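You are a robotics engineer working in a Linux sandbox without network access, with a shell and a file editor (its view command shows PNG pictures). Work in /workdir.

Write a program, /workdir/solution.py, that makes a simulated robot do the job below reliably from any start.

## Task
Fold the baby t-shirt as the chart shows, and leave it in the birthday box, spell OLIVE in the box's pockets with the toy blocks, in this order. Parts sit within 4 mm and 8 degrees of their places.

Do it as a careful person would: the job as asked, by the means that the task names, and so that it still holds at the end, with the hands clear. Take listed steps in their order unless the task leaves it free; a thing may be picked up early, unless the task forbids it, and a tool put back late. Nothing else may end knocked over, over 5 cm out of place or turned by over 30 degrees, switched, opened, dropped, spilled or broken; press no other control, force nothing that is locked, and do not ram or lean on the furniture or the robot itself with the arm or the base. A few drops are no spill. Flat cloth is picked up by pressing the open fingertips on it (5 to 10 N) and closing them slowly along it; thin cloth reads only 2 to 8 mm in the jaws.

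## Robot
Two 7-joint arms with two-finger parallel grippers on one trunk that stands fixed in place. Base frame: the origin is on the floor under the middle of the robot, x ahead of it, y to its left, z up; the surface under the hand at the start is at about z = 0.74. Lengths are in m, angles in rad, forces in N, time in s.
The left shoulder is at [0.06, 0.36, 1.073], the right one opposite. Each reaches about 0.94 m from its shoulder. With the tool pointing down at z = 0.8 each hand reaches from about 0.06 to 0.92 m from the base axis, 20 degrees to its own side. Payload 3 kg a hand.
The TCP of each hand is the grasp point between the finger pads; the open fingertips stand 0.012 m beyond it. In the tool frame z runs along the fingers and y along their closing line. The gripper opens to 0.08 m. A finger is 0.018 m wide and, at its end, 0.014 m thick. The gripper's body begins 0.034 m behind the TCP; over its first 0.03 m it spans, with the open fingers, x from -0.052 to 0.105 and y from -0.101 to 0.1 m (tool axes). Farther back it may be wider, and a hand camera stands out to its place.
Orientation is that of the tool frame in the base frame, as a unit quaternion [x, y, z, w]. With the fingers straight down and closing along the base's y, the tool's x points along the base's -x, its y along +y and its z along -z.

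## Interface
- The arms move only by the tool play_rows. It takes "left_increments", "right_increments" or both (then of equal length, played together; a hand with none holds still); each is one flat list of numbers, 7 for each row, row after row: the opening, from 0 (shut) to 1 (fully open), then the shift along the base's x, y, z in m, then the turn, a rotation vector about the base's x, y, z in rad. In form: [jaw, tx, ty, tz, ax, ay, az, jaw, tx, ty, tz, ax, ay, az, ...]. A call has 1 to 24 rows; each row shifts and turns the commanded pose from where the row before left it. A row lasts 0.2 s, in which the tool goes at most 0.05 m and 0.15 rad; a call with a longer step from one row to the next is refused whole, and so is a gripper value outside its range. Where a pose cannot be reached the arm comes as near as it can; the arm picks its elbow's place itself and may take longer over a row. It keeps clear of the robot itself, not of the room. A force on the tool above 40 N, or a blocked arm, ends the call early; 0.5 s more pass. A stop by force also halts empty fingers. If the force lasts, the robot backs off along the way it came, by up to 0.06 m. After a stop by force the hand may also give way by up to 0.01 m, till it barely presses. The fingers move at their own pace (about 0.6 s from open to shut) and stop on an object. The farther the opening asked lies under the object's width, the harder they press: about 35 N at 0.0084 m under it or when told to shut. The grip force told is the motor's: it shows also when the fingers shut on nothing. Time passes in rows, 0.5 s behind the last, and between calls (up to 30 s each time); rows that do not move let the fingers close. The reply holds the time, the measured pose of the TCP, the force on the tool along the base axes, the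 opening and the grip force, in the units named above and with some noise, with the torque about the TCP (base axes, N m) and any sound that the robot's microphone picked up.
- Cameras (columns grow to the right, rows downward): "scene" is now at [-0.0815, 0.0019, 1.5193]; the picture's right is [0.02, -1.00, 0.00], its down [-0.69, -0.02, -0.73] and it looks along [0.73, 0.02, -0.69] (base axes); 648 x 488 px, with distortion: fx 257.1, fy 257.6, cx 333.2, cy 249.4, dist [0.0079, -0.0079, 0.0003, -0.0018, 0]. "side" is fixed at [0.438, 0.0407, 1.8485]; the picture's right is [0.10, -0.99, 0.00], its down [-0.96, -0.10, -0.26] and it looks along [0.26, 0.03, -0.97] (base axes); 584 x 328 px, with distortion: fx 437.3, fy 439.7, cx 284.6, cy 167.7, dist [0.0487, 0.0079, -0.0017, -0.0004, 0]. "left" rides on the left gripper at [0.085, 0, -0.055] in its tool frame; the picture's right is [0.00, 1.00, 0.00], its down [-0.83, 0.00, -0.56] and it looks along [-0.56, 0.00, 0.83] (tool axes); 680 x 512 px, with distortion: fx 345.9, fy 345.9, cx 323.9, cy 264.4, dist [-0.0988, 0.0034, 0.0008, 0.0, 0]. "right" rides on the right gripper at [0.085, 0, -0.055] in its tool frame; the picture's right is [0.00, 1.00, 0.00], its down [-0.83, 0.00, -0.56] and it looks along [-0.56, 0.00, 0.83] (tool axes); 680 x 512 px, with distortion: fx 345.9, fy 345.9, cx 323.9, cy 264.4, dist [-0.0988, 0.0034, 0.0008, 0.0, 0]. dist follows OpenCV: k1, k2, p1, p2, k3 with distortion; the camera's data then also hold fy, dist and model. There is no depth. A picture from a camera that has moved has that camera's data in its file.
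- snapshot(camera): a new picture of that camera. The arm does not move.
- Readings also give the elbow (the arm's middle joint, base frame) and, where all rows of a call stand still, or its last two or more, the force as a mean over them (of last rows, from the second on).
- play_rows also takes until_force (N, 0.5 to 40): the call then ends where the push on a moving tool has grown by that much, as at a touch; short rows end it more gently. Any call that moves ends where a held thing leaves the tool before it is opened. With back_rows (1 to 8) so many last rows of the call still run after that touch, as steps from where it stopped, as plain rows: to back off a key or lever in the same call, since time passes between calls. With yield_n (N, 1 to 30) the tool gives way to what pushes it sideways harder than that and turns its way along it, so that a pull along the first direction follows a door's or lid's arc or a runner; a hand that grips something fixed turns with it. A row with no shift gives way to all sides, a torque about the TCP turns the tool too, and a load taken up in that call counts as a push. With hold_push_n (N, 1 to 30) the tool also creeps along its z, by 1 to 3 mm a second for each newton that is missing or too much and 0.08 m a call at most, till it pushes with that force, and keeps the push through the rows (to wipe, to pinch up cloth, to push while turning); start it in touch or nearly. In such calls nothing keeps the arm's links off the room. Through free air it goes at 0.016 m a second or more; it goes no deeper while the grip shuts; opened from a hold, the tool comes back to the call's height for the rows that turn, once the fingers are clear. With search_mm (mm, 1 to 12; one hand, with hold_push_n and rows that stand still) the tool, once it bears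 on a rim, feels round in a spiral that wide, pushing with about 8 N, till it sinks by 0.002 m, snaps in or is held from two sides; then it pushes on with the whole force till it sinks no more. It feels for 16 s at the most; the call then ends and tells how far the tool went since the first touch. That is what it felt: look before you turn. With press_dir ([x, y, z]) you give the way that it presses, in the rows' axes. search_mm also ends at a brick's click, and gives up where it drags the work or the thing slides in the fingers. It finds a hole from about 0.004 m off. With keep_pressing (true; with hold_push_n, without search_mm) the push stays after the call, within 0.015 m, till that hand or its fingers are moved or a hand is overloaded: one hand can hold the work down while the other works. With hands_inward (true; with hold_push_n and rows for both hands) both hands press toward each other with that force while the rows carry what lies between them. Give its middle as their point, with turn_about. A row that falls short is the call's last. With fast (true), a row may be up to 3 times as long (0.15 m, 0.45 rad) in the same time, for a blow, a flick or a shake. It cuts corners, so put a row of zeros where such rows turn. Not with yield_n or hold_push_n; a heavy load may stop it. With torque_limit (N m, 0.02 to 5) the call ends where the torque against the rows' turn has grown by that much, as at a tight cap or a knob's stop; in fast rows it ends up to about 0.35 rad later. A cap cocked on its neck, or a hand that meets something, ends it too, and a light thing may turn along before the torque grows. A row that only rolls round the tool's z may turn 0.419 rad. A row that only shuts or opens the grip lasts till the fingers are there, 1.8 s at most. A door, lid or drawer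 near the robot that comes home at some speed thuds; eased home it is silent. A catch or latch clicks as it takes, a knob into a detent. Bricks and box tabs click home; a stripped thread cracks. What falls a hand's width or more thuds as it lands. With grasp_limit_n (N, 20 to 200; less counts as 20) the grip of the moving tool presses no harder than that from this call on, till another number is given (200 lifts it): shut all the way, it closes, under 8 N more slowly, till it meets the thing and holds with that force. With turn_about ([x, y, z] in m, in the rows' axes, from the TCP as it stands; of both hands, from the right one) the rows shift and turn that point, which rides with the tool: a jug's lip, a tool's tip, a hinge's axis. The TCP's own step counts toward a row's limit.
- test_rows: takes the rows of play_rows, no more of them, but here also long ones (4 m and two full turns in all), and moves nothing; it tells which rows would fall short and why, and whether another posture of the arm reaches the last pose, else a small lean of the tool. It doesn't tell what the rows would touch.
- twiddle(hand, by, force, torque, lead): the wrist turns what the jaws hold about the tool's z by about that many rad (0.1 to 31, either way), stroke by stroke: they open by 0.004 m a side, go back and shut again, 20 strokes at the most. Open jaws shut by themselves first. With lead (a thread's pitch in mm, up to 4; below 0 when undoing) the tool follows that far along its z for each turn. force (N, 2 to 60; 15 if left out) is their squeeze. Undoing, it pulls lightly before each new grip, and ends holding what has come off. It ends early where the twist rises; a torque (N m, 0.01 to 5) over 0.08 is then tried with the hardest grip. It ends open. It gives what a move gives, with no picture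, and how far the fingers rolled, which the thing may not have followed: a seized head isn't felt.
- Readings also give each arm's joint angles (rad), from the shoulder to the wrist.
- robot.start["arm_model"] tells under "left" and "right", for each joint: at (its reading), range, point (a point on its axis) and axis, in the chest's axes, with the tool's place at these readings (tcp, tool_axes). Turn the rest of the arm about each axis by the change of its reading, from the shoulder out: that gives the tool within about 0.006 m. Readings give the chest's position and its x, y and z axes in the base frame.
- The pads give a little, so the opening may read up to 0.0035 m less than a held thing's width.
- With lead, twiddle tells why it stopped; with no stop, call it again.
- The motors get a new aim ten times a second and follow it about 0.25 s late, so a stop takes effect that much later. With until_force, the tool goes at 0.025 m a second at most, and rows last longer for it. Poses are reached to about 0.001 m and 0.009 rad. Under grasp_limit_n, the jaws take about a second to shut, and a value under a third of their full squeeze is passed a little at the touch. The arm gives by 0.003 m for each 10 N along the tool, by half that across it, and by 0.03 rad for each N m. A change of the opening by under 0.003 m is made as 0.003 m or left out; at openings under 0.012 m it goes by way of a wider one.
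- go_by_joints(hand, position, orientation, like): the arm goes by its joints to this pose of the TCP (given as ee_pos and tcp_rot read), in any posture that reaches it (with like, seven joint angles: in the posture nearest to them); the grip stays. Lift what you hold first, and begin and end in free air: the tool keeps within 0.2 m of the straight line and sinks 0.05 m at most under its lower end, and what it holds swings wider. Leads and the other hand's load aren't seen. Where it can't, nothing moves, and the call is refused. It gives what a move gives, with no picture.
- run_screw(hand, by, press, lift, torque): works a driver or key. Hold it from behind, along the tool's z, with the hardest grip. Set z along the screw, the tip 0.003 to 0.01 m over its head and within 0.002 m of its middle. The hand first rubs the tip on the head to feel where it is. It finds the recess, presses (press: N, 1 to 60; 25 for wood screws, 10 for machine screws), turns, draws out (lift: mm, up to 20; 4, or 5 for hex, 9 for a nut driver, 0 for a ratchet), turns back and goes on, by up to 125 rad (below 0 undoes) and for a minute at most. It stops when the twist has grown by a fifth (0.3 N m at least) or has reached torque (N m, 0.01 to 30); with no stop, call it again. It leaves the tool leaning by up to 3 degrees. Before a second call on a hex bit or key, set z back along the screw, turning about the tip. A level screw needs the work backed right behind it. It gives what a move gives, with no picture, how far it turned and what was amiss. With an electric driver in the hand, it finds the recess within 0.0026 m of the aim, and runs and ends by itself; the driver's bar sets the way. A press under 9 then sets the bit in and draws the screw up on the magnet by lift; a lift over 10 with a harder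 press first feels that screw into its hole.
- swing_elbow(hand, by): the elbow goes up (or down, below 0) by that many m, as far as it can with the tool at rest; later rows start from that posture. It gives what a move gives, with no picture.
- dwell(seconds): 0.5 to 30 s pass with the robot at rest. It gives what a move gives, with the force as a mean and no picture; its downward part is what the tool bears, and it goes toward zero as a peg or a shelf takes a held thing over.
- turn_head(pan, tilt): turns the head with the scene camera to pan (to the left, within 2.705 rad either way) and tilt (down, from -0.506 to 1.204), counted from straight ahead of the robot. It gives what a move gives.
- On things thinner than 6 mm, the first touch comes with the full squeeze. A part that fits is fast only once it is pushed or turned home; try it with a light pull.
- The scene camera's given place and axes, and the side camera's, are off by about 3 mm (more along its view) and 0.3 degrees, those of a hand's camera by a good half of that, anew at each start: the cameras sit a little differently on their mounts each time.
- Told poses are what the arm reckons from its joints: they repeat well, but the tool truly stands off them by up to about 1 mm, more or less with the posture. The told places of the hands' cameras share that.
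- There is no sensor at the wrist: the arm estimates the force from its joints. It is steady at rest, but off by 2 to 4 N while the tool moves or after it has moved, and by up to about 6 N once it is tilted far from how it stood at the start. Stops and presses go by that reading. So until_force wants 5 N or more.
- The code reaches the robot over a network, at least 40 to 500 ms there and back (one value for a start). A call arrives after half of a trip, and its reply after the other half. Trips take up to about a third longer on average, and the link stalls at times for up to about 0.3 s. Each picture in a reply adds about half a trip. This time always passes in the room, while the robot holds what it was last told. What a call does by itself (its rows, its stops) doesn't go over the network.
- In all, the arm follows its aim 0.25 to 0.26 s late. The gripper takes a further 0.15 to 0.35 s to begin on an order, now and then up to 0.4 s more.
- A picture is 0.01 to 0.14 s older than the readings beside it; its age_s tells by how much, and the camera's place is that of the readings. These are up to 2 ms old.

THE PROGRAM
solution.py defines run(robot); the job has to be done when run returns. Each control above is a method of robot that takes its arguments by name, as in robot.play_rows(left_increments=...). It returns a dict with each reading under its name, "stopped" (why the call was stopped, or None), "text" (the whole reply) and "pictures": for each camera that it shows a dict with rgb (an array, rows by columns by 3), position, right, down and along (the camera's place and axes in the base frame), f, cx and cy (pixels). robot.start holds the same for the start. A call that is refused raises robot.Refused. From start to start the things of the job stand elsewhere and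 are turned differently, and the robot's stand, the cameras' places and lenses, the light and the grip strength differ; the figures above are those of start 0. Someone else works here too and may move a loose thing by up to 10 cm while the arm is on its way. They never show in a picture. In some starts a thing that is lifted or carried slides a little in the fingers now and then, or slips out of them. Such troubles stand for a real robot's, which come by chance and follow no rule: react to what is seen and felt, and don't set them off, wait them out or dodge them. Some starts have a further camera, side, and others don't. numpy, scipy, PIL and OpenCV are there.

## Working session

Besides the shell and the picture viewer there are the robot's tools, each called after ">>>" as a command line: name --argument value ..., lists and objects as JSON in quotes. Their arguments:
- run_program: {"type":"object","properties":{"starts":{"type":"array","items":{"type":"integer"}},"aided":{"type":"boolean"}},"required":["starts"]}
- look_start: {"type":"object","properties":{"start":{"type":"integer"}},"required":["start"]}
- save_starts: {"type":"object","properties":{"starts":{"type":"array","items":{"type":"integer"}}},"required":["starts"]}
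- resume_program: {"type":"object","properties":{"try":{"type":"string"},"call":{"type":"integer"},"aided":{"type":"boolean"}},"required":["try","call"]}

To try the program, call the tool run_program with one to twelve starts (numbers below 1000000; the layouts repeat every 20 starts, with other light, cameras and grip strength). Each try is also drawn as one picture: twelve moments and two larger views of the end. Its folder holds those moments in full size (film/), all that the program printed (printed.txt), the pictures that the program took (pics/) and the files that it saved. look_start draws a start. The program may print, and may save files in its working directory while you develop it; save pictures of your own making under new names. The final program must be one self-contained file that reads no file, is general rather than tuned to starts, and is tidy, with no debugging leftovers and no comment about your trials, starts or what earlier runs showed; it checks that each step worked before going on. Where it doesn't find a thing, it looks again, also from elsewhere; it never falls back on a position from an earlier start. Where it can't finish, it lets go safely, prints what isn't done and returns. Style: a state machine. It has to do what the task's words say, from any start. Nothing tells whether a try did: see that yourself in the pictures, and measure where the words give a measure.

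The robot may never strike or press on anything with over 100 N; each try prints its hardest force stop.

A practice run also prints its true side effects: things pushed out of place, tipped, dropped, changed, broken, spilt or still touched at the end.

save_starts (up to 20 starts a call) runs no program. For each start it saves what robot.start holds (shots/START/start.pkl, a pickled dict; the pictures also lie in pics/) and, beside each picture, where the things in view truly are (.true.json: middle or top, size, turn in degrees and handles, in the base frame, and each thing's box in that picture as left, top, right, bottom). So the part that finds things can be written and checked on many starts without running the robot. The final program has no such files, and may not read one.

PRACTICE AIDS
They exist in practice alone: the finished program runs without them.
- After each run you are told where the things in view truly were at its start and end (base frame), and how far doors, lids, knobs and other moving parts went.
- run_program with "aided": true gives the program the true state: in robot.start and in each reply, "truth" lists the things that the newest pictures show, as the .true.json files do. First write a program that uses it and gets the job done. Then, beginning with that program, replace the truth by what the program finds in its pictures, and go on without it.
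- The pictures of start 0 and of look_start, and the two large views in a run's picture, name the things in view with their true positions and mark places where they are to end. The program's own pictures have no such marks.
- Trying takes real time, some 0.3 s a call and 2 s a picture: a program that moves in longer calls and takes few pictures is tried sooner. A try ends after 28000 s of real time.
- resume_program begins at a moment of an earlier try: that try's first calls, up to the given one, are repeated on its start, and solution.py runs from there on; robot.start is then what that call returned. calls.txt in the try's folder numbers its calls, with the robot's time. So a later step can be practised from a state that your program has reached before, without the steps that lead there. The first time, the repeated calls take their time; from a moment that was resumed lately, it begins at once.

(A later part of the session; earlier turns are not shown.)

```bash
cd /workdir && cat src/e_shirt.py
```

```text
# ---------------------------------------------------------------- folding the shirt

WIDTH, LENGTH, TOLERANCE = 0.15, 0.18, 0.01
ON_CLOTH = 0.7565
FAR, NEAR = -1, 1
SLEEVE_U, HEM_U = -0.1, -0.322
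HALF_GRIP = 0.052


def side_by_side(frame, points, z, splay=0.0):
    """Poses at two points of a frame, for the left and the right hand, with the cameras outward."""
    places = dict(zip(HANDS, frame.world(points)))
    along = angle_of(places["left"] - places["right"])
    axis = wrapped(wrapped(frame.angle, along, 90), 90)
    return {h: pose(places[h], z, axis - 90 - 90 * SIDE[h], SIDE[h] * splay * heading(axis)) for h in HANDS}


def levelled(hand, p, most_roll=4.5):
    """The pose within reach, turned as far as is needed for both fingertips to meet the cloth together."""
    p = in_reach(hand, p)
    free = np.degrees(np.arcsin(most_roll / max(np.linalg.norm(p[4:]), most_roll)))
    across = wrapped(p[3] - angle_of(p[4:]), 0, 180)
    return p + [0, 0, 0, np.clip(across, -free, free) - across, 0, 0]


def path_through(stages):
    """Each hand's list of poses, from a list of both hands' poses."""
    return {h: [poses[h] for poses in stages] for h in stages[0]}


class FoldShirt(Machine):
    """Spreads the shirt face down, folds in its sides and its hem, and turns it over into the box."""

    RESPREAD = (0.27, 0.07, 0.05, 0.305)
    FAR_LINES, SLEEVE_SHIFT = (0.07, 0.063), 0.016
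    STRIP, NEAR_EXTRA = (0.142, 0.131), (0.011, 0.008)
    HEM_GAP = 0.035
    FOLD_INSET, FOLD_OPENING, END_LEAN = 0.011, 0.43, 15

    def __init__(self, arms, room):
        super().__init__(arms, room)
        self.middle, self.axis = room.heap, 96.0
        self.lane = room.heap[1] - (0.05 if room.heap[1] > 0 else 0.03)
        self.havens, self.misses = {}, 0
        self.faults = []

    def rest(self, hand):
        return pose((0.53, self.lane + 0.34 * SIDE[hand]), 0.95, -90 * SIDE[hand])

    def workplace(self, ahead, aside, angle):
        """A frame near the lane, moved toward the middle of the robot so that both hands reach it."""
        return Frame((self.room.edge + ahead, self.lane + aside + np.clip(0.03 - self.lane, 0, 0.05)), angle)

    # -- looking

    def look(self, z):
        """The shirt's outline, seen from above by the camera of the nearer hand."""
        hand, other = HANDS if self.middle[1] > -0.04 else HANDS[::-1]
        yaw = -90 * SIDE[hand] if abs(self.axis - 90) < 45 else 0
        self.arms.rise(HANDS, 0.82)
        self.arms.move({hand: [camera_pose(self.middle - 0.09 * heading(yaw), 1.18, yaw, 12)],
                        other: [self.rest(other)]}, jaw={hand: 1.0})
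        self.picture = self.arms.picture(hand)
        outline = shirt_outline(self.picture, self.middle, z)
        if outline is None:
            self.room.look_round(0.0)
            self.middle = self.room.heap
            raise Trouble("the shirt was not in view")
        return outline

    def look_flat(self, template=SHIRT_EDGE):
        """The spread shirt's frame, its outline in that frame, and the share of its edge that lies as it should."""
        outline = self.look(0.744)
        guesses = [Frame(middle_of(outline) + turned([0.17, v], angle), angle)
                   for angle in (self.axis - 6, self.axis + 6) for v in (-0.03, 0.0, 0.03)]
        frame, share = fit_shirt(outline, self.room.edge, template, guesses)
        self.axis = frame.angle
        print("    flat", frame.origin, frame.angle, share, "far",
              np.array([-frame.local(outline)[np.abs(frame.local(outline)[:, 0] - u) < 0.004, 1].min(initial=0) for u in (-0.05, -0.1, -0.15, -0.2, -0.26, -0.32)]))
        return frame, frame.local(outline), share

    def look_band(self, z, trim):
        """The folded shirt's frame, with u toward the collar, and its outline in that frame."""
        outline = self.look(z)
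        frame = fit_band(outline, self.axis, trim)
        self.axis, self.middle = frame.angle, frame.origin
        points = frame.local(outline)
        print("    band", frame.origin, frame.angle, "length", np.ptp(points[:, 0]), "widths", widths_of(points))
        return frame, points

    # -- handling cloth

    def come_down(self, poses, opening):
        above = {h: at_height(p, 0.85) for h, p in poses.items()}
        if len(poses) == 2:
            between = poses["left"][:2] - poses["right"][:2]
            for h in HANDS:
                above[h][:2] += SIDE[h] * max(0.0, 0.2 - np.linalg.norm(between)) / 2 * unit(between)
        paths = {h: [above[h], raised(poses[h], 0.02), poses[h]] if h in poses else [self.rest(h)] * 3 for h in HANDS}
        self.arms.move(paths, jaw={h: opening for h in poses}, exact=False)

    def close_on_cloth(self, hands, opening):
        self.arms.set_jaws(hands, opening, 0.0, hold_push_n=4)
        weak = [h for h in hands if self.arms.grip(h) < 12]
        if weak:
            self.arms.play({h: [[0, 0, 0, 0.003, 0, 0, 0], [self.arms.width(h) / FULL_OPENING + 0.08] + [0] * 6, [0] * 7]
                            for h in weak})
        print("    pinch", {h: (self.arms.pose(h), self.arms.width(h), self.arms.grip(h)) for h in hands})

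    def holds_cloth(self, hand):
        return self.arms.width(hand) > 0.0008

    def pinch(self, poses, opening=0.3, deeper=None):
        """Presses the open fingertips on the cloth and shuts them; too thin a bite is taken again, deeper in."""
        poses = {h: levelled(h, p) for h, p in poses.items()}
        opening += 0.07 * (self.misses % 3)
        self.havens = {}
        self.come_down(poses, opening)
        self.close_on_cloth(poses, opening)
        for again in (1, 2):
            thin = [h for h in poses if deeper is not None and self.arms.width(h) < 0.003]
            if thin:
                self.arms.set_jaws(thin, opening)
                inside = {h: poses[h] + [*(again * deeper), 0, 0, 0, 0] for h in thin}
                self.arms.move({h: [raised(poses[h], 0.02), raised(inside[h], 0.02), inside[h]] for h in thin}, exact=False)
                self.close_on_cloth(thin, opening)
        self.misses = 0 if all(map(self.holds_cloth, poses)) else self.misses + 1
        if self.misses:
            raise Trouble("a pinch missed the cloth")
        self.havens = {h: raised(p, 0.008) for h, p in poses.items()}

    def release(self, hands, wipe=(0, 0), opening=0.25):
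        """Opens, brushes the cloth flat in the way of wipe, and rises."""
        self.arms.play({h: [[opening] + [0] * 6] + [[opening, *np.divide(wipe, 2), 0.002, 0, 0, 0]] * 2
                        + [[opening, 0, 0, dz, 0, 0, 0] for dz in (0.01, 0.03, 0.04)] for h in hands})
        self.havens = {}

    def turn_over(self, goals, steps=8):
        """Carries the pinched edge through an arc to its goals, as one turns a page."""
        paths = {h: [] for h in goals}
        for h, goal in goals.items():
            start = self.arms.pose(h)
            radius = np.linalg.norm(goal[:2] - start[:2]) / 2
            for part in np.arange(1, steps + 1) / steps:
                slack = 1 - 0.2 * np.sin(np.pi * part)
                p = start + part * (goal - start)
                p[:2] = (start[:2] + goal[:2] + (start[:2] - goal[:2]) * slack * np.cos(np.pi * part)) / 2
                paths[h].append(raised(p, radius * slack * np.sin(np.pi * part)))
        self.arms.move(paths, step=0.035, exact=False)

    def slide(self, stages, opening, force):
        """Presses on the cloth at the first poses and slides it through the others."""
        self.come_down(stages[0], opening)
        self.arms.set_jaws(stages[0], opening, opening, hold_push_n=force)
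        self.arms.move({h: [at_height(p, self.arms.pose(h)[2]) for p in path[1:]] for h, path in path_through(stages).items()},
                       step=0.025, hold_push_n=force)
        self.arms.rise(stages[0], 0.83)

    def lay_out(self, sleeve, hem, apart, d, e, out):
        """Takes the shirt by a sleeve and the hem's corner below it, lets it hang, and draws it over the table's edge."""
        self.pinch({"left": pose(sleeve, ON_CLOTH, -90, (0, 10)), "right": pose(hem, ON_CLOTH, 90, (0, -10 * (sleeve[1] - hem[1] < 0.21)))})
        edge, (shoulder_x, shoulder_y, _) = self.room.edge, SHOULDER["left"]
        short = max(0.0, edge + out - shoulder_x - np.sqrt(0.81 ** 2 - (shoulder_y - self.lane - apart / 2) ** 2))
        out, e = out - short, e - 0.6 * short
        ways = {"left": [(0.04, 1.06 + d), (-0.07, 1.03 + d), (-0.07, 0.8 + d), (d - 0.05, 0.785), (out - 0.025, 0.775), (out, 0.762)],
                "right": [(0.04, 1.06), (-0.07, 1.03), (-0.07, 0.8), (-0.05, 0.785), (out - e - 0.025, 0.775), (out - e, 0.762)]}
        paths = {h: [pose((edge + x, self.lane + apart / 2 * SIDE[h]), z, -90 * SIDE[h]) for x, z in ways[h]] for h in HANDS}
        lifted = {"left": pose((edge + 0.14, sleeve[1] + 0.013), 0.9, -90),
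                  "right": pose((edge + 0.14, min(hem[1], sleeve[1] - 0.22)), 0.9, 90)}
        self.havens = {h: pose((edge + 0.31, self.lane + 0.11 * SIDE[h]), 0.768, -90 * SIDE[h]) for h in HANDS}
        self.middle, self.axis = np.array([edge + 0.15, self.lane]), 96.0
        self.arms.move({h: [lifted[h]] + paths[h][:2] for h in HANDS})
        self.arms.move({h: paths[h][2:] for h in HANDS}, exact=False)
        self.release(HANDS)

    def fold_side(self, frame, points, side, lines):
        """Folds one side in, along a line that lies so far from the middle at the sleeve and at the hem."""
        stations, lines = np.array([SLEEVE_U, HEM_U]), np.array(lines)
        reaches = np.array([reach_at(points, u, side) for u in stations]) - 0.008
        while frame.world([SLEEVE_U, side * reaches[0]])[0] < self.room.edge + 0.008:
            reaches[0] -= 0.002
        print("    side", reaches, lines)
        hands = [h for h, reach, line in zip(HANDS, reaches, lines) if reach > line + 0.012]
        grips = side_by_side(frame, np.stack([stations, side * reaches], -1), ON_CLOTH)
        goals = side_by_side(frame, np.stack([stations - (self.SLEEVE_SHIFT, 0), side * (2 * lines - reaches)], -1), 0.766)
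        if not hands:
            raise Trouble("there is nothing to fold in")
        self.pinch({h: grips[h] for h in hands})
        self.turn_over({h: goals[h] for h in hands})
        self.release(hands, -side * 0.01 * frame.v)

    def recover(self, state):
        """Lays cloth that is still held down where it is safe, and lets go of it."""
        havens, self.havens = self.havens, {}
        if any(map(self.holds_cloth, havens)):
            self.arms.move({h: [at_height(self.arms.pose(h), max(self.arms.pose(h)[2], 0.79)), raised(p, 0.02), p]
                            for h, p in havens.items()}, exact=False)
        self.arms.let_go()
        if havens and over_box(self.room.box, self.middle):
            return self.check
        return self.spread if havens and state == self.open_heap else state

    # -- states

    def open_heap(self):
        """Pulls the heap open by the two corners that point toward the robot."""
        outline = self.look(0.748)
        self.room.edge = table_edge(self.picture, self.middle[1]) or self.room.edge
        self.lay_out(extreme(outline, (-1, 1)) + (0.003, -0.011), extreme(outline, (0.3, -1)) + (0.006, 0.017),
                     0.28, 0.07, 0.06, 0.28)
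        return self.spread

    def spread(self):
        """Lays the shirt out anew until it lies flat, and then folds in its far side."""
        frame, points, share = self.look_flat()
        hem = np.linalg.norm(extreme(points, (-1, FAR)) - extreme(points, (-1, NEAR)))
        late = max(0, self.visits["spread"] - 3)
        print("    hem", hem, share)
        if share > 0.88 - 0.025 * late and hem > 0.243 - 0.003 * late:
            self.fold_side(frame, points, FAR, self.FAR_LINES)
            return self.draw_in
        if late > 7:
            raise Trouble("the shirt does not come to lie flat")
        upright = Frame(frame.origin, np.clip(frame.angle, 90, 108))
        points = upright.local(frame.world(points))
        curl = np.clip((0.25 - hem) / 2, 0.0, 0.01)
        corners = extreme(points, (0.5, FAR)) + (-0.012, 0.008), extreme(points, (-1, 0.7 * FAR)) + (0.008, 0.006 + curl)
        self.lay_out(*upright.world(corners), *self.RESPREAD)
        return self.spread

    def draw_in(self):
        """Slides the shirt onto the table until its near sleeve can be taken, and then folds in its near side."""
        frame, points, share = self.look_flat(SHIRT_EDGE[SHIRT_EDGE[:, 1] > -0.055])
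        folds = np.array([reach_at(points, u, FAR) for u in (SLEEVE_U, HEM_U)])
        if folds.max() > 0.105:
            self.fold_side(frame, points, FAR, self.FAR_LINES)
            return self.draw_in
        if frame.world([SLEEVE_U, NEAR * 0.195])[0] < self.room.edge:
            goal = Frame((self.room.edge + 0.21, frame.origin[1]), 92)
            spots = [[u, FAR * (reach_at(points, u, FAR) - 0.018)] for u in (-0.08, -0.27)]
            self.slide([side_by_side(frame.toward(goal, part), spots, 0.763) for part in (0, 0.5, 1)], 0.1, 6)
            self.middle, self.axis = goal.world([-0.17, 0.04]), goal.angle
            return self.draw_in
        self.fold_side(frame, points, NEAR, np.clip(self.STRIP - folds, (0.063, 0.06), (0.079, 0.072)) + self.NEAR_EXTRA)
        self.middle, self.axis = frame.world([-0.17, 0]), frame.angle
        return self.turn_strip

    def turn_strip(self):
        """Turns the strip until the two hands can take its hem side by side, and then folds the hem up."""
        frame, points = self.look_band(0.748, (0.02, 0.04))
        if self.visits["turn_strip"] == 1 and np.ptp(points[:, 1]) > WIDTH + 0.035:
            self.visits["turn_strip"] = 0
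            return self.draw_in
        goal = self.workplace(0.18, 0.0, 22)
        if abs(frame.angle - goal.angle) > 15:
            spots = [[0.095, 0], [-0.125, 0]]
            self.slide([side_by_side(frame.toward(goal, part), spots, 0.764) for part in np.linspace(0, 1, 7)], 0.9, 5)
            self.middle, self.axis = goal.origin, goal.angle
            return self.turn_strip
        collar, across = points[:, 0].max(), HALF_GRIP * np.array([1, -1])
        grips = np.array([[end_at(points, v, -1) + 0.009, v] for v in across])
        self.pinch(side_by_side(frame, grips, 0.758, 8))
        frame = Frame(frame.world([-0.07, 0]), frame.angle)
        self.arms.move(path_through([side_by_side(frame, grips, 0.768, 8)]), step=0.025)
        self.turn_over(side_by_side(frame, [[collar - self.HEM_GAP, v] for v in across], 0.772, 8), steps=10)
        self.release(HANDS, 0.012 * frame.u)
        self.middle = frame.world([collar - LENGTH / 2, 0])
        return self.turn_packet

    def turn_packet(self):
        """Turns the packet until its collar points at the robot, and then lays it into the box."""
        frame, points = self.look_band(0.755, (0.02, 0.05))
        if np.ptp(points[:, 0]) > 0.9 * SHIRT_LENGTH:
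            return self.turn_strip
        goal = self.workplace(0.12, -0.04, 180)
        if abs(wrapped(frame.angle - goal.angle)) > 35:
            stages = [frame.toward(goal, part) for part in np.linspace(0, 1, 9)]
            self.slide([{"right": pose(stage.origin, 0.772, stage.angle)} for stage in stages], 0.95, 6)
            self.middle, self.axis = goal.origin, goal.angle
            return self.turn_packet
        self.lay_in_box(frame, points)
        return self.check

    def lay_in_box(self, frame, points):
        """Lifts the packet by its fold and draws it, face up, onto the box's floor; with one hand if the box is far."""
        self.room.look_at_box()
        box = self.room.box
        both = distance_from("left", box.world([BOX_FRONT, BOX_SIDE])) < 0.78
        across = HALF_GRIP * np.array([-1, 1]) * both
        folds = np.array([end_at(points, v, -1) for v in across]) + self.FOLD_INSET
        fold = folds.mean()
        hang = points[:, 0].max() - fold

        def at(place, u, z, lean=0.0):
            if not both:
                return {"right": pose(place.world([u, 0]), z, wrapped(place.angle - 90), lean * place.u)}
            poses = side_by_side(place, np.stack([u + folds - fold, across], -1), z, 10)
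            return {h: p + [0, 0, 0, 0, *(lean * place.u)] for h, p in poses.items()}

        self.pinch(at(frame, fold, 0.762), self.FOLD_OPENING, 0.004 * frame.u)
        lift = [at(frame, fold + hang * 0.8 * (1 - np.cos(t)), 0.76 + 0.85 * hang * np.sin(t)) for t in (0.4, 0.8, 1.2)]
        over = Frame(frame.world([fold + hang * 0.7, 0]), frame.angle)
        self.arms.move(path_through(lift + [at(over, 0, 0.975)]), step=0.035)
        bed = Frame(box.world([BOX_FRONT + 0.188, BOX_SIDE - 0.095] if both else [BOX_FRONT + 0.195, 0]), box.angle + 180)
        carry = [at(over.toward(bed, part), 0, 0.975, 25 * part) for part in (0.25, 0.5, 0.75)]
        lay = [at(bed, u, z, 25 + (self.END_LEAN - 25) * u / 0.15)
               for u, z in ((0, 0.925), (0.02, 0.89), (0.06, 0.845), (0.105, 0.8), (0.14, 0.775), (0.15, 0.768))]
        self.havens, self.middle = lay[-1], bed.world([0.07, 0])
        self.arms.move(path_through(carry + [at(bed, 0, 0.96, 25)]), step=0.03)
        self.arms.move(path_through(lay), step=0.025, exact=False)
        print("    laid", {h: (self.arms.pose(h), self.arms.width(h), self.arms.grip(h)) for h in lay[0]})
        self.release(lay[0], opening=0.28)

    def check(self):
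        """Measures the shirt in the box."""
        self.arms.rise(HANDS, 0.84)
        self.arms.go("left", self.rest("left"))
        picture = self.room.look_at_box()
        outline = shirt_outline(picture, self.middle, 0.756)
        if outline is None or not over_box(self.room.box, middle_of(outline)):
            raise Trouble("the shirt does not lie in the box")
        frame = fit_band(outline, self.room.box.angle, (0.02, 0.04))
        points = frame.local(outline)
        print("    final", frame.origin, frame.angle, "length", np.ptp(points[:, 0]), "widths", widths_of(points), np.ptp(points[:, 1]))
        return None
```

>>> run_program --starts '[0,1,2,3,4,5,6,8,10,11,9,29]' --aided true

```text
start 0: the program ran to its end; ended at 117 s after 43 calls; force stops 0; side effects: none; picture: runs/024_start0/film.png
truly, at the start (base frame, m): birthday box top [0.69, -0.3, 0.744], turned -90.0 degrees; baby t-shirt middle [0.769, 0.098, 0.761], its own corners (two of the hem, then the upper outer ends) [[0.739, 0.003, 0.742], [0.78, 0.033, 0.762], [0.884, 0.055, 0.743], [0.702, 0.172, 0.741]], the middle of its top edge [0.86, 0.1, 0.748], 27% lying open; red toy block middle [0.803, 0.412, 0.756], turned -82.0 degrees; orange toy block middle [0.664, 0.36, 0.756], turned -122.0 degrees; green toy block middle [0.767, 0.355, 0.756], turned -94.0 degrees; blue toy block middle [0.732, 0.478, 0.756], turned -71.0 degrees; purple toy block middle [0.638, 0.447, 0.756], turned -115.0 degrees; birthday box middle [0.725, -0.3, 0.757], turned -90.0 degrees; folding chart middle [1.048, -0.005, 0.873], turned -86.0 degrees
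truly, at the end (base frame, m): birthday box top [0.69, -0.3, 0.744], turned -90.0 degrees; baby t-shirt middle [0.605, 0.049, 0.732], its own corners (two of the hem, then the upper outer ends) [[0.745, -0.081, 0.742], [0.507, -0.137, 0.742], [0.497, 0.109, 0.603], [0.781, 0.119, 0.749]], the middle of its top edge [0.579, 0.188, 0.742], 74% lying open; red toy block middle [0.803, 0.412, 0.756], turned -82.0 degrees; orange toy block middle [0.664, 0.36, 0.756], turned -122.0 degrees; green toy block middle [0.767, 0.355, 0.756], turned -94.0 degrees; blue toy block middle [0.732, 0.478, 0.756], turned -71.0 degrees; purple toy block middle [0.638, 0.447, 0.756], turned -115.0 degrees; birthday box middle [0.725, -0.3, 0.757], turned -90.0 degrees

start 1: the program ran to its end; ended at 159 s after 73 calls; force stops 2, the hardest at 40 N; side effects: none; picture: runs/024_start1/film.png
truly, at the start (base frame, m): birthday box top [0.69, -0.3, 0.744], turned -90.0 degrees; baby t-shirt middle [0.769, 0.097, 0.761], its own corners (two of the hem, then the upper outer ends) [[0.739, 0.002, 0.742], [0.781, 0.033, 0.762], [0.884, 0.055, 0.743], [0.702, 0.171, 0.741]], the middle of its top edge [0.86, 0.099, 0.748], 27% lying open; red toy block middle [0.809, 0.44, 0.756], turned -116.0 degrees; orange toy block middle [0.739, 0.314, 0.756], turned -159.0 degrees; green toy block middle [0.874, 0.474, 0.756], turned -92.0 degrees; blue toy block middle [0.812, 0.368, 0.756], turned -36.0 degrees; purple toy block middle [0.615, 0.444, 0.756], turned -104.0 degrees; birthday box middle [0.725, -0.3, 0.757], turned -90.0 degrees
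truly, at the end (base frame, m): birthday box top [0.69, -0.301, 0.744], turned -90.0 degrees; baby t-shirt middle [0.614, 0.058, 0.734], its own corners (two of the hem, then the upper outer ends) [[0.754, -0.082, 0.746], [0.517, -0.134, 0.745], [0.5, 0.114, 0.613], [0.796, 0.147, 0.741]], the middle of its top edge [0.585, 0.204, 0.742], 81% lying open; red toy block middle [0.809, 0.44, 0.756], turned -116.0 degrees; orange toy block middle [0.739, 0.314, 0.756], turned -159.0 degrees; green toy block middle [0.874, 0.474, 0.756], turned -92.0 degrees; blue toy block middle [0.812, 0.368, 0.756], turned -36.0 degrees; purple toy block middle [0.615, 0.444, 0.756], turned -104.0 degrees; birthday box middle [0.725, -0.301, 0.757], turned -90.0 degrees

start 2: the program ran to its end; ended at 105 s after 54 calls; force stops 4, the hardest at 40 N; side effects: none; picture: runs/024_start2/film.png
truly, at the start (base frame, m): birthday box top [0.69, -0.3, 0.744], turned -90.0 degrees; baby t-shirt middle [0.769, 0.097, 0.761], its own corners (two of the hem, then the upper outer ends) [[0.739, 0.002, 0.742], [0.781, 0.033, 0.762], [0.884, 0.055, 0.743], [0.702, 0.171, 0.741]], the middle of its top edge [0.86, 0.099, 0.748], 27% lying open; red toy block middle [0.852, 0.311, 0.756], turned -55.0 degrees; orange toy block middle [0.735, 0.345, 0.756], turned -96.0 degrees; green toy block middle [0.903, 0.421, 0.756], turned -66.0 degrees; blue toy block middle [0.823, 0.408, 0.756], turned -44.0 degrees; purple toy block middle [0.628, 0.421, 0.756], turned -77.0 degrees; birthday box middle [0.725, -0.3, 0.757], turned -90.0 degrees
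truly, at the end (base frame, m): birthday box top [0.691, -0.3, 0.744], turned -90.0 degrees; baby t-shirt middle [0.752, 0.039, 0.744], its own corners (two of the hem, then the upper outer ends) [[0.859, -0.11, 0.753], [0.683, -0.158, 0.746], [0.532, 0.078, 0.746], [0.934, 0.154, 0.742]], the middle of its top edge [0.72, 0.189, 0.742], 93% lying open; red toy block middle [0.852, 0.311, 0.756], turned -55.0 degrees; orange toy block middle [0.735, 0.345, 0.756], turned -96.0 degrees; green toy block middle [0.903, 0.421, 0.756], turned -66.0 degrees; blue toy block middle [0.823, 0.408, 0.756], turned -44.0 degrees; purple toy block middle [0.628, 0.421, 0.756], turned -77.0 degrees; birthday box middle [0.726, -0.301, 0.757], turned -90.0 degrees

start 3: the program ran to its end; ended at 164 s after 67 calls; force stops 0; side effects: none; picture: runs/024_start3/film.png
truly, at the start (base frame, m): birthday box top [0.69, -0.3, 0.744], turned -90.0 degrees; baby t-shirt middle [0.769, 0.097, 0.761], its own corners (two of the hem, then the upper outer ends) [[0.739, 0.002, 0.742], [0.781, 0.033, 0.762], [0.884, 0.055, 0.743], [0.702, 0.171, 0.741]], the middle of its top edge [0.86, 0.099, 0.748], 27% lying open; red toy block middle [0.702, 0.294, 0.756], turned -90.0 degrees; orange toy block middle [0.568, 0.457, 0.756], turned -143.0 degrees; green toy block middle [0.865, 0.318, 0.756], turned -85.0 degrees; blue toy block middle [0.753, 0.294, 0.756], turned -72.0 degrees; purple toy block middle [0.754, 0.365, 0.756], turned -99.0 degrees
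truly, at the end (base frame, m): birthday box top [0.69, -0.3, 0.744], turned -90.0 degrees; baby t-shirt middle [0.597, 0.052, 0.73], its own corners (two of the hem, then the upper outer ends) [[0.711, -0.089, 0.742], [0.513, -0.135, 0.742], [0.499, 0.102, 0.592], [0.768, 0.139, 0.753]], the middle of its top edge [0.56, 0.197, 0.742], 73% lying open; red toy block middle [0.702, 0.294, 0.756], turned -90.0 degrees; orange toy block middle [0.568, 0.457, 0.756], turned -143.0 degrees; green toy block middle [0.865, 0.318, 0.756], turned -85.0 degrees; blue toy block middle [0.753, 0.294, 0.756], turned -72.0 degrees; purple toy block middle [0.754, 0.365, 0.756], turned -99.0 degrees; birthday box middle [0.725, -0.3, 0.757], turned -90.0 degrees

start 4: the program ran to its end; ended at 157 s after 61 calls; force stops 0; side effects: none; picture: runs/024_start4/film.png
truly, at the start (base frame, m): birthday box top [0.69, -0.3, 0.744], turned -90.0 degrees; baby t-shirt middle [0.769, 0.097, 0.761], its own corners (two of the hem, then the upper outer ends) [[0.739, 0.002, 0.742], [0.781, 0.033, 0.762], [0.884, 0.055, 0.743], [0.702, 0.171, 0.741]], the middle of its top edge [0.86, 0.099, 0.748], 27% lying open; red toy block middle [0.719, 0.331, 0.756], turned -79.0 degrees; orange toy block middle [0.581, 0.294, 0.756], turned -93.0 degrees; green toy block middle [0.908, 0.329, 0.756], turned -85.0 degrees; blue toy block middle [0.604, 0.453, 0.756], turned -32.0 degrees; purple toy block middle [0.747, 0.459, 0.756], turned -68.0 degrees; birthday box middle [0.725, -0.3, 0.757], turned -90.0 degrees
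truly, at the end (base frame, m): birthday box top [0.69, -0.3, 0.744], turned -90.0 degrees; baby t-shirt middle [0.617, 0.064, 0.734], its own corners (two of the hem, then the upper outer ends) [[0.772, -0.084, 0.744], [0.522, -0.134, 0.743], [0.498, 0.108, 0.618], [0.795, 0.181, 0.746]], the middle of its top edge [0.579, 0.218, 0.742], 87% lying open; red toy block middle [0.719, 0.331, 0.756], turned -79.0 degrees; orange toy block middle [0.581, 0.294, 0.756], turned -93.0 degrees; green toy block middle [0.908, 0.329, 0.756], turned -85.0 degrees; blue toy block middle [0.604, 0.453, 0.756], turned -32.0 degrees; purple toy block middle [0.747, 0.459, 0.756], turned -68.0 degrees; birthday box middle [0.725, -0.3, 0.757], turned -90.0 degrees

start 5: the program ran to its end; ended at 119 s after 38 calls; force stops 0; side effects: none; picture: runs/024_start5/film.png
truly, at the start (base frame, m): birthday box top [0.69, -0.3, 0.744], turned -90.0 degrees; baby t-shirt middle [0.769, 0.098, 0.761], its own corners (two of the hem, then the upper outer ends) [[0.739, 0.003, 0.742], [0.78, 0.033, 0.762], [0.884, 0.055, 0.743], [0.702, 0.172, 0.741]], the middle of its top edge [0.86, 0.1, 0.748], 27% lying open; red toy block middle [0.926, 0.3, 0.756], turned -120.0 degrees; orange toy block middle [0.6, 0.441, 0.756], turned -102.0 degrees; green toy block middle [0.824, 0.295, 0.756], turned -95.0 degrees; blue toy block middle [0.643, 0.323, 0.756], turned -51.0 degrees; purple toy block middle [0.757, 0.379, 0.756], turned -141.0 degrees; birthday box middle [0.725, -0.3, 0.757], turned -90.0 degrees
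truly, at the end (base frame, m): birthday box top [0.69, -0.3, 0.744], turned -90.0 degrees; baby t-shirt middle [0.613, 0.057, 0.734], its own corners (two of the hem, then the upper outer ends) [[0.754, -0.097, 0.742], [0.515, -0.125, 0.745], [0.5, 0.113, 0.614], [0.794, 0.158, 0.744]], the middle of its top edge [0.583, 0.205, 0.742], 82% lying open; red toy block middle [0.926, 0.3, 0.756], turned -120.0 degrees; orange toy block middle [0.6, 0.441, 0.756], turned -102.0 degrees; green toy block middle [0.824, 0.295, 0.756], turned -95.0 degrees; blue toy block middle [0.643, 0.323, 0.756], turned -51.0 degrees; purple toy block middle [0.757, 0.379, 0.756], turned -141.0 degrees; birthday box middle [0.725, -0.3, 0.757], turned -90.0 degrees

start 6: the program ran to its end; ended at 158 s after 51 calls; force stops 0; side effects: none; picture: runs/024_start6/film.png
truly, at the start (base frame, m): birthday box top [0.69, -0.3, 0.744], turned -90.0 degrees; baby t-shirt middle [0.769, 0.098, 0.761], its own corners (two of the hem, then the upper outer ends) [[0.739, 0.003, 0.742], [0.78, 0.033, 0.762], [0.884, 0.055, 0.743], [0.702, 0.172, 0.741]], the middle of its top edge [0.86, 0.1, 0.748], 27% lying open; red toy block middle [0.762, 0.28, 0.756], turned -82.0 degrees; orange toy block middle [0.587, 0.352, 0.756], turned -96.0 degrees; green toy block middle [0.85, 0.3, 0.756], turned -49.0 degrees; blue toy block middle [0.7, 0.328, 0.756], turned -46.0 degrees; purple toy block middle [0.751, 0.391, 0.756], turned -112.0 degrees; birthday box middle [0.725, -0.3, 0.757], turned -90.0 degrees
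truly, at the end (base frame, m): birthday box top [0.69, -0.301, 0.744], turned -90.0 degrees; baby t-shirt middle [0.608, 0.064, 0.739], its own corners (two of the hem, then the upper outer ends) [[0.784, 0.178, 0.748], [0.774, -0.049, 0.746], [0.51, -0.123, 0.739], [0.603, 0.174, 0.753]], the middle of its top edge [0.503, 0.077, 0.67], 78% lying open; red toy block middle [0.762, 0.28, 0.756], turned -82.0 degrees; orange toy block middle [0.587, 0.352, 0.756], turned -96.0 degrees; green toy block middle [0.85, 0.3, 0.756], turned -49.0 degrees; blue toy block middle [0.7, 0.328, 0.756], turned -46.0 degrees; purple toy block middle [0.751, 0.391, 0.756], turned -112.0 degrees; birthday box middle [0.725, -0.301, 0.757], turned -90.0 degrees

start 8: the program ran to its end; ended at 149 s after 55 calls; force stops 0; side effects: none; picture: runs/024_start8/film.png
truly, at the start (base frame, m): birthday box top [0.69, -0.3, 0.744], turned -90.0 degrees; baby t-shirt middle [0.769, 0.097, 0.761], its own corners (two of the hem, then the upper outer ends) [[0.739, 0.002, 0.742], [0.781, 0.033, 0.762], [0.884, 0.055, 0.743], [0.702, 0.171, 0.741]], the middle of its top edge [0.86, 0.099, 0.748], 27% lying open; red toy block middle [0.715, 0.296, 0.756], turned -51.0 degrees; orange toy block middle [0.708, 0.357, 0.756], turned -93.0 degrees; green toy block middle [0.867, 0.342, 0.756], turned -102.0 degrees; blue toy block middle [0.857, 0.442, 0.756], turned -43.0 degrees; purple toy block middle [0.79, 0.461, 0.756], turned -96.0 degrees; birthday box middle [0.725, -0.3, 0.757], turned -90.0 degrees
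truly, at the end (base frame, m): birthday box top [0.69, -0.3, 0.744], turned -90.0 degrees; baby t-shirt middle [0.613, 0.059, 0.735], its own corners (two of the hem, then the upper outer ends) [[0.705, -0.095, 0.742], [0.517, -0.122, 0.74], [0.501, 0.129, 0.619], [0.798, 0.126, 0.748]], the middle of its top edge [0.596, 0.205, 0.742], 80% lying open; red toy block middle [0.715, 0.296, 0.756], turned -51.0 degrees; orange toy block middle [0.708, 0.357, 0.756], turned -93.0 degrees; green toy block middle [0.867, 0.342, 0.756], turned -102.0 degrees; blue toy block middle [0.857, 0.442, 0.756], turned -43.0 degrees; purple toy block middle [0.79, 0.461, 0.756], turned -96.0 degrees; birthday box middle [0.725, -0.3, 0.757], turned -90.0 degrees

start 10: the program ran to its end; ended at 115 s after 42 calls; force stops 0; side effects: none; picture: runs/024_start10/film.png
truly, at the start (base frame, m): birthday box top [0.69, -0.3, 0.744], turned -90.0 degrees; baby t-shirt middle [0.769, 0.098, 0.761], its own corners (two of the hem, then the upper outer ends) [[0.739, 0.003, 0.742], [0.78, 0.033, 0.762], [0.884, 0.055, 0.743], [0.702, 0.172, 0.741]], the middle of its top edge [0.86, 0.1, 0.748], 27% lying open; red toy block middle [0.785, 0.329, 0.756], turned -59.0 degrees; orange toy block middle [0.661, 0.353, 0.756], turned -101.0 degrees; green toy block middle [0.944, 0.369, 0.756], turned -50.0 degrees; blue toy block middle [0.599, 0.433, 0.756], turned -4.0 degrees; purple toy block middle [0.725, 0.413, 0.756], turned -114.0 degrees
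truly, at the end (base frame, m): birthday box top [0.69, -0.301, 0.744], turned -90.0 degrees; baby t-shirt middle [0.658, 0.067, 0.741], its own corners (two of the hem, then the upper outer ends) [[0.792, -0.097, 0.742], [0.554, -0.11, 0.747], [0.494, 0.111, 0.679], [0.841, 0.187, 0.742]], the middle of its top edge [0.635, 0.215, 0.742], 93% lying open; red toy block middle [0.785, 0.329, 0.756], turned -59.0 degrees; orange toy block middle [0.661, 0.353, 0.756], turned -101.0 degrees; green toy block middle [0.944, 0.369, 0.756], turned -50.0 degrees; blue toy block middle [0.599, 0.433, 0.756], turned -4.0 degrees; purple toy block middle [0.725, 0.413, 0.756], turned -114.0 degrees; birthday box middle [0.725, -0.301, 0.757], turned -90.0 degrees

start 11: the program ran to its end; ended at 131 s after 50 calls; force stops 0; side effects: none; picture: runs/024_start11/film.png
truly, at the start (base frame, m): birthday box top [0.69, -0.3, 0.744], turned -90.0 degrees; baby t-shirt middle [0.769, 0.097, 0.761], its own corners (two of the hem, then the upper outer ends) [[0.739, 0.002, 0.742], [0.781, 0.033, 0.762], [0.884, 0.055, 0.743], [0.702, 0.171, 0.741]], the middle of its top edge [0.86, 0.099, 0.748], 27% lying open; red toy block middle [0.737, 0.351, 0.756], turned -97.0 degrees; orange toy block middle [0.587, 0.418, 0.756], turned -150.0 degrees; green toy block middle [0.819, 0.34, 0.756], turned -93.0 degrees; blue toy block middle [0.851, 0.45, 0.756], turned -69.0 degrees; purple toy block middle [0.686, 0.291, 0.756], turned -140.0 degrees; birthday box middle [0.725, -0.3, 0.757], turned -90.0 degrees
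truly, at the end (base frame, m): birthday box top [0.69, -0.3, 0.744], turned -90.0 degrees; baby t-shirt middle [0.664, 0.078, 0.742], its own corners (two of the hem, then the upper outer ends) [[0.795, -0.085, 0.742], [0.552, -0.092, 0.745], [0.495, 0.117, 0.689], [0.84, 0.201, 0.744]], the middle of its top edge [0.641, 0.221, 0.742], 91% lying open; red toy block middle [0.737, 0.351, 0.756], turned -97.0 degrees; orange toy block middle [0.587, 0.418, 0.756], turned -150.0 degrees; green toy block middle [0.819, 0.34, 0.756], turned -93.0 degrees; blue toy block middle [0.851, 0.45, 0.756], turned -69.0 degrees; purple toy block middle [0.686, 0.291, 0.756], turned -140.0 degrees; birthday box middle [0.725, -0.3, 0.757], turned -90.0 degrees

start 9: the program ran to its end; ended at 116 s after 43 calls; force stops 0; side effects: none; picture: runs/024_start9/film.png
truly, at the start (base frame, m): birthday box top [0.69, -0.5, 0.744], turned -90.0 degrees; baby t-shirt middle [0.769, -0.103, 0.761], its own corners (two of the hem, then the upper outer ends) [[0.739, -0.198, 0.742], [0.78, -0.167, 0.762], [0.884, -0.145, 0.743], [0.702, -0.029, 0.741]], the middle of its top edge [0.86, -0.101, 0.748], 27% lying open; red toy block middle [0.75, 0.15, 0.756], turned -89.0 degrees; orange toy block middle [0.593, 0.129, 0.756], turned -155.0 degrees; green toy block middle [0.827, 0.268, 0.756], turned -83.0 degrees; blue toy block middle [0.693, 0.092, 0.756], turned -37.0 degrees; purple toy block middle [0.675, 0.244, 0.756], turned -118.0 degrees
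truly, at the end (base frame, m): birthday box top [0.69, -0.5, 0.744], turned -90.0 degrees; baby t-shirt middle [0.57, -0.107, 0.716], its own corners (two of the hem, then the upper outer ends) [[0.71, -0.243, 0.745], [0.509, -0.29, 0.692], [0.501, -0.072, 0.551], [0.691, -0.053, 0.741]], the middle of its top edge [0.516, 0.043, 0.737], 59% lying open; red toy block middle [0.75, 0.15, 0.756], turned -89.0 degrees; orange toy block middle [0.593, 0.129, 0.756], turned -155.0 degrees; green toy block middle [0.827, 0.268, 0.756], turned -83.0 degrees; blue toy block middle [0.693, 0.092, 0.756], turned -37.0 degrees; purple toy block middle [0.675, 0.244, 0.756], turned -118.0 degrees; folding chart middle [1.014, -0.157, 0.873], turned -97.0 degrees

start 29: the program ran to its end; ended at 130 s after 48 calls; force stops 0; side effects: none; picture: runs/024_start29/film.png
truly, at the start (base frame, m): birthday box top [0.69, -0.5, 0.744], turned -90.0 degrees; baby t-shirt middle [0.769, -0.103, 0.761], its own corners (two of the hem, then the upper outer ends) [[0.739, -0.198, 0.742], [0.78, -0.167, 0.762], [0.884, -0.145, 0.743], [0.702, -0.029, 0.741]], the middle of its top edge [0.86, -0.101, 0.748], 27% lying open; red toy block middle [0.75, 0.15, 0.756], turned -89.0 degrees; orange toy block middle [0.593, 0.129, 0.756], turned -155.0 degrees; green toy block middle [0.827, 0.268, 0.756], turned -83.0 degrees; blue toy block middle [0.693, 0.092, 0.756], turned -37.0 degrees; purple toy block middle [0.675, 0.244, 0.756], turned -118.0 degrees; birthday box middle [0.725, -0.5, 0.757], turned -90.0 degrees
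truly, at the end (base frame, m): birthday box top [0.69, -0.5, 0.744], turned -90.0 degrees; baby t-shirt middle [0.583, -0.116, 0.722], its own corners (two of the hem, then the upper outer ends) [[0.738, -0.243, 0.75], [0.507, -0.311, 0.723], [0.504, -0.095, 0.566], [0.737, 0.006, 0.745]], the middle of its top edge [0.52, 0.03, 0.742], 71% lying open; red toy block middle [0.75, 0.15, 0.756], turned -89.0 degrees; orange toy block middle [0.593, 0.129, 0.756], turned -155.0 degrees; green toy block middle [0.827, 0.268, 0.756], turned -83.0 degrees; blue toy block middle [0.693, 0.092, 0.756], turned -37.0 degrees; purple toy block middle [0.675, 0.244, 0.756], turned -118.0 degrees; folding chart middle [1.014, -0.157, 0.873], turned -97.0 degrees
```

```bash
cd /workdir && cat sp.py; cat sm.py; python3 sp.py 024 2>&1 | head -80
```

```text
import o,re,sys,numpy as np
for d in o.runs(sys.argv[1]):
    L=open(d+'/log.txt').read().split('\n'); print('==',d.split('start')[-1])
    last=None; rd=''
    for i,l in enumerate(L):
        if 'draw_in' in l: break
        if l.startswith('round'): rd=l[6:].replace(' ','')
        if 'missed' in l or 'STOP' in l or 'Trace' in l: print('   ',l)
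        if l.startswith('    pinch'):
            g=re.findall(r'array\(\[([^\]]*)\]\), ([0-9.]+)',l); P=[np.array([float(x) for x in a.split(',')]) for a,b in g]
            if len(P)==2: last=(P,[b for a,b in g],corn,rd)
        if 'own_corners' in l:
            t=eval(l.split('truth')[1]); corn=np.array(t['own_corners'])
            if last:
                P,w,c,r=last; f=L[i+1].split(']')[1].split() if 'flat' in L[i+1] else ['0','0']
                print('  %-34s g %.3f w %s'%(r,np.linalg.norm(P[0][:2]-P[1][:2]),w[1]),((P[1][:2]-c[0,:2])*1000).round(),'-> hem %.3f'%np.linalg.norm(corn[0,:2]-corn[1,:2]),'top',t['top_z'],'op',t['lies_open'],'z',corn[1,2],'ang %.0f sh %.2f'%(float(f[0]),float(f[1]))); last=None
import sys,re,o
run,S=sys.argv[1:3]
for d in o.runs(run):
    k=d.split('start')[-1]
    if S!='all' and k not in S.split(','): continue
    out=f'== {k}'
    for l in open(d+'/log.txt'):
        l=l.rstrip()
        if re.match(r'\d+ s: ',l):
            st=l.split(': ')[1]
            if st=='survey': break
            out+='\n  '+st
        elif l.startswith('    pinch'): out+=' P('+','.join(h[0]+str(int(round(float(w)*1e4)))+('w' if float(g)<12 else '') for h,w,g in re.findall(r"'(\w+)': \(array\(\[[^\]]*\]\), ([0-9.]+), ([0-9.]+)",l))+')'
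        elif l.startswith('    laid'): out+=' L('+','.join(h[0]+str(int(round(float(w)*1e4))) for h,w,g in re.findall(r"'(\w+)': \(array\(\[[^\]]*\]\), ([0-9.]+), ([0-9.]+)",l))+')'
        elif l.startswith('    hem'): a=l.split(); out+=' hem %d sh %.2f'%(float(a[1])*1e3,float(a[2]))
        elif l.startswith('    flat'):
            m=re.match(r'\s*flat \[(.*?)\] (\S+) (\S+) far \[(.*)\]',l); f=[float(x) for x in m[4].split()]
            out+=' a%.0f'%float(m[2])+(' sh %.2f far '%float(m[3])+' '.join('%d'%round(x*1e3) for x in f) if st!='spread' else '')
        elif l.startswith('    side'): out+=' side '+' '.join('%d'%round(float(x)*1e3) for x in re.findall(r'-?\d\.\d+',l))
        elif l.startswith('    band') or l.startswith('    final'):
            m=re.match(r'\s*\w+ \[(.*?)\] (\S+) length (\S+) widths \[(.*)\](.*)',l)
            out+=' a%.0f L%d W '%(float(m[2]),round(float(m[3])*1e3))+' '.join('%d'%round(float(x)*1e3) for x in m[4].split())+(' B'+m[5] if m[5] else '')
        elif 'truth' in l or 'tbox' in l or l.startswith('    box') or l.startswith('exp') or l.startswith('real'): pass
        else: out+=' | '+l.strip()[:100]
    print(out.replace('\n  spread','; spread'))
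== 0
  ('H',)                             g 0.157 w 0.0035 [-2.  6.] -> hem 0.171 top 0.769 op 0.86 z 0.742 ang 96 sh 0.61
  ('N','x',{})                       g 0.259 w 0.0019 [-164.  -26.] -> hem 0.235 top 0.771 op 0.74 z 0.739 ang 86 sh 0.44
  ('E','y',{})                       g 0.180 w 0.0022 [-15.   7.] -> hem 0.255 top 0.758 op 0.92 z 0.751 ang 94 sh 0.85
  ('N','y',{})                       g 0.237 w 0.0019 [-246.    3.] -> hem 0.244 top 0.767 op 0.74 z 0.742 ang 87 sh 0.47
== 1
  ('H',)                             g 0.158 w 0.004 [-1.  6.] -> hem 0.165 top 0.769 op 0.88 z 0.747 ang 105 sh 0.67
        STOP 23 stopped in row 14 (right hand): the force on the tool passed its limit at 40 N (the readings are from after th
        STOP 40 stopped in row 14 (right hand): the force on the tool passed its limit at 40 N (the readings are from after th
  ('N','x',{})                       g 0.256 w 0.0021 [-215.  -17.] -> hem 0.243 top 0.764 op 0.81 z 0.745 ang 95 sh 0.56
== 2
  ('H',)                             g 0.159 w 0.0042 [1. 5.] -> hem 0.183 top 0.764 op 0.86 z 0.747 ang 93 sh 0.63
        STOP 23 stopped in row 20 (right hand): the force on the tool passed its limit at 40 N (the readings are from after th
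        STOP 28 stopped in row 20 (right hand): the force on the tool passed its limit at 40 N (the readings are from after th
        STOP 43 stopped in row 20 (right hand): the force on the tool passed its limit at 40 N (the readings are from after th
        STOP 48 stopped in row 20 (right hand): the force on the tool passed its limit at 40 N (the readings are from after th
== 3
  ('H',)                             g 0.157 w 0.0046 [-0.  4.] -> hem 0.185 top 0.766 op 0.9 z 0.742 ang 104 sh 0.69
  ('M','y',{})                       g 0.256 w 0.0019 [-184.  -28.] -> hem 0.213 top 0.763 op 0.92 z 0.752 ang 99 sh 0.89
  ('M','y',{})                       g 0.252 w 0.0019 [6. 6.] -> hem 0.235 top 0.758 op 0.93 z 0.75 ang 97 sh 1.00
  ('N','y',{'d':0.085,'e':0.085})    g 0.260 w 0.0019 [-238.   -2.] -> hem 0.203 top 0.766 op 0.73 z 0.742 ang 96 sh 0.56
== 4
  ('H',)                             g 0.158 w 0.0035 [1. 6.] -> hem 0.157 top 0.765 op 0.89 z 0.743 ang 99 sh 0.63
  ('M','x',{})                       g 0.259 w 0.0031 [-171.  -29.] -> hem 0.229 top 0.759 op 0.95 z 0.756 ang 99 sh 0.93
  ('M','x',{})                       g 0.250 w 0.0027 [8. 8.] -> hem 0.230 top 0.76 op 0.94 z 0.751 ang 97 sh 1.00
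  ('N','x',{'apart':0.26})           g 0.249 w 0.0023 [-227.   -4.] -> hem 0.255 top 0.754 op 0.87 z 0.743 ang 99 sh 0.87
== 5
  ('G',)                             g 0.159 w 0.0055 [0. 5.] -> hem 0.206 top 0.764 op 0.78 z 0.751 ang 90 sh 0.60
  ('F','y',{})                       g 0.232 w 0.0018 [196.  11.] -> hem 0.232 top 0.771 op 0.78 z 0.735 ang 92 sh 0.66
  ('E','y',{})                       g 0.212 w 0.0031 [-14.   7.] -> hem 0.241 top 0.767 op 0.91 z 0.751 ang 95 sh 0.82
  ('N','y',{'apart':0.255})          g 0.225 w 0.0031 [-237.    2.] -> hem 0.241 top 0.762 op 0.82 z 0.745 ang 95 sh 0.75
== 6
  ('G',)                             g 0.157 w 0.0049 [-0.  4.] -> hem 0.196 top 0.764 op 0.73 z 0.743 ang 89 sh 0.60
  ('F','x',{})                       g 0.217 w 0.0023 [189.  19.] -> hem 0.236 top 0.779 op 0.71 z 0.735 ang 34 sh 0.37
  ('N','x',{'step':0.025})           g 0.244 w 0.0034 [-348. -166.] -> hem 0.212 top 0.763 op 0.58 z 0.745 ang 107 sh 0.32
  ('N','d',{'turn':0})               g 0.249 w 0.0023 [-307. -212.] -> hem 0.227 top 0.76 op 0.78 z 0.746 ang 96 sh 0.24
== 8
  ('H',)                             g 0.159 w 0.0052 [-1.  4.] -> hem 0.170 top 0.768 op 0.88 z 0.747 ang 98 sh 0.60
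  ('N','y',{'d':0.05,'e':0.05})      g 0.264 w 0.0019 [-163.  -29.] -> hem 0.229 top 0.755 op 0.87 z 0.737 ang 89 sh 0.88
  ('N','y',{'d':0.085,'e':0.085})    g 0.263 w 0.0019 [-221.  -11.] -> hem 0.177 top 0.769 op 0.7 z 0.737 ang 91 sh 0.53
  ('N','y',{'step':0.049})           g 0.273 w 0.0019 [-169.  -47.] -> hem 0.190 top 0.761 op 0.8 z 0.74 ang 89 sh 0.71
== 9
  ('H',)                             g 0.156 w 0.0035 [0. 3.] -> hem 0.178 top 0.77 op 0.84 z 0.744 ang 102 sh 0.61
  ('N','y',{'e':0.105,'apart':0.262}) g 0.257 w 0.0018 [-168.  -29.] -> hem 0.205 top 0.757 op 0.7 z 0.716 ang 98 sh 0.69
  ('E','y',{})                       g 0.241 w 0.0021 [-2.  6.] -> hem 0.238 top 0.767 op 0.88 z 0.746 ang 100 sh 0.87
  ('N','x',{'e':0.105,'apart':0.262}) g 0.212 w 0.0024 [-236.   19.] -> hem 0.206 top 0.766 op 0.59 z 0.692 ang 103 sh 0.50
== 10
  ('H',)                             g 0.158 w 0.0029 [2. 3.] -> hem 0.165 top 0.766 op 0.87 z 0.744 ang 98 sh 0.58
  ('N','y',{'apart':0.258})          g 0.262 w 0.0014 [-155.  -32.] -> hem 0.238 top 0.754 op 0.86 z 0.743 ang 95 sh 0.85
  ('N','x',{'apart':0.258})          g 0.257 w 0.0023 [-236.  -18.] -> hem 0.231 top 0.758 op 0.85 z 0.75 ang 95 sh 0.80
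  ('E','x',{})                       g 0.240 w 0.0028 [-7.  4.] -> hem 0.238 top 0.754 op 0.93 z 0.747 ang 96 sh 0.99
== 11
  ('H',)                             g 0.157 w 0.0027 [3. 6.] -> hem 0.134 top 0.77 op 0.87 z 0.742 ang 100 sh 0.60
  ('N','x',{'step':0.025,'d':0.06,'e':0.075}) g 0.244 w 0.003 [-157.   -7.] -> hem 0.218 top 0.758 op 0.72 z 0.745 ang 101 sh 0.54
  ('N','y',{'step':0.025,'d':0.06,'e':0.075}) g 0.259 w 0.0019 [-224.   -3.] -> hem 0.216 top 0.766 op 0.71 z 0.736 ang 86 sh 0.48
  ('E','y',{})                       g 0.173 w 0.0027 [-0.  6.] -> hem 0.243 top 0.763 op 0.91 z 0.745 ang 98 sh 0.77
== 29
  ('H',)                             g 0.154 w 0.0038 [1. 5.] -> hem 0.183 top 0.767 op 0.83 z 0.746 ang 102 sh 0.65
  ('M','y',{})                       g 0.258 w 0.0019 [-171.  -31.] -> hem 0.213 top 0.76 op 0.89 z 0.753 ang 107 sh 0.90
  ('M','y',{})                       g 0.249 w 0.0019 [9. 8.] -> hem 0.227 top 0.762 op 0.9 z 0.754 ang 101 sh 1.00
  ('N','d',{'e':0.105,'apart':0.262}) g 0.246 w 0.0026 [-223.   -1.] -> hem 0.241 top 0.761 op 0.71 z 0.723 ang 106 sh 0.52
```

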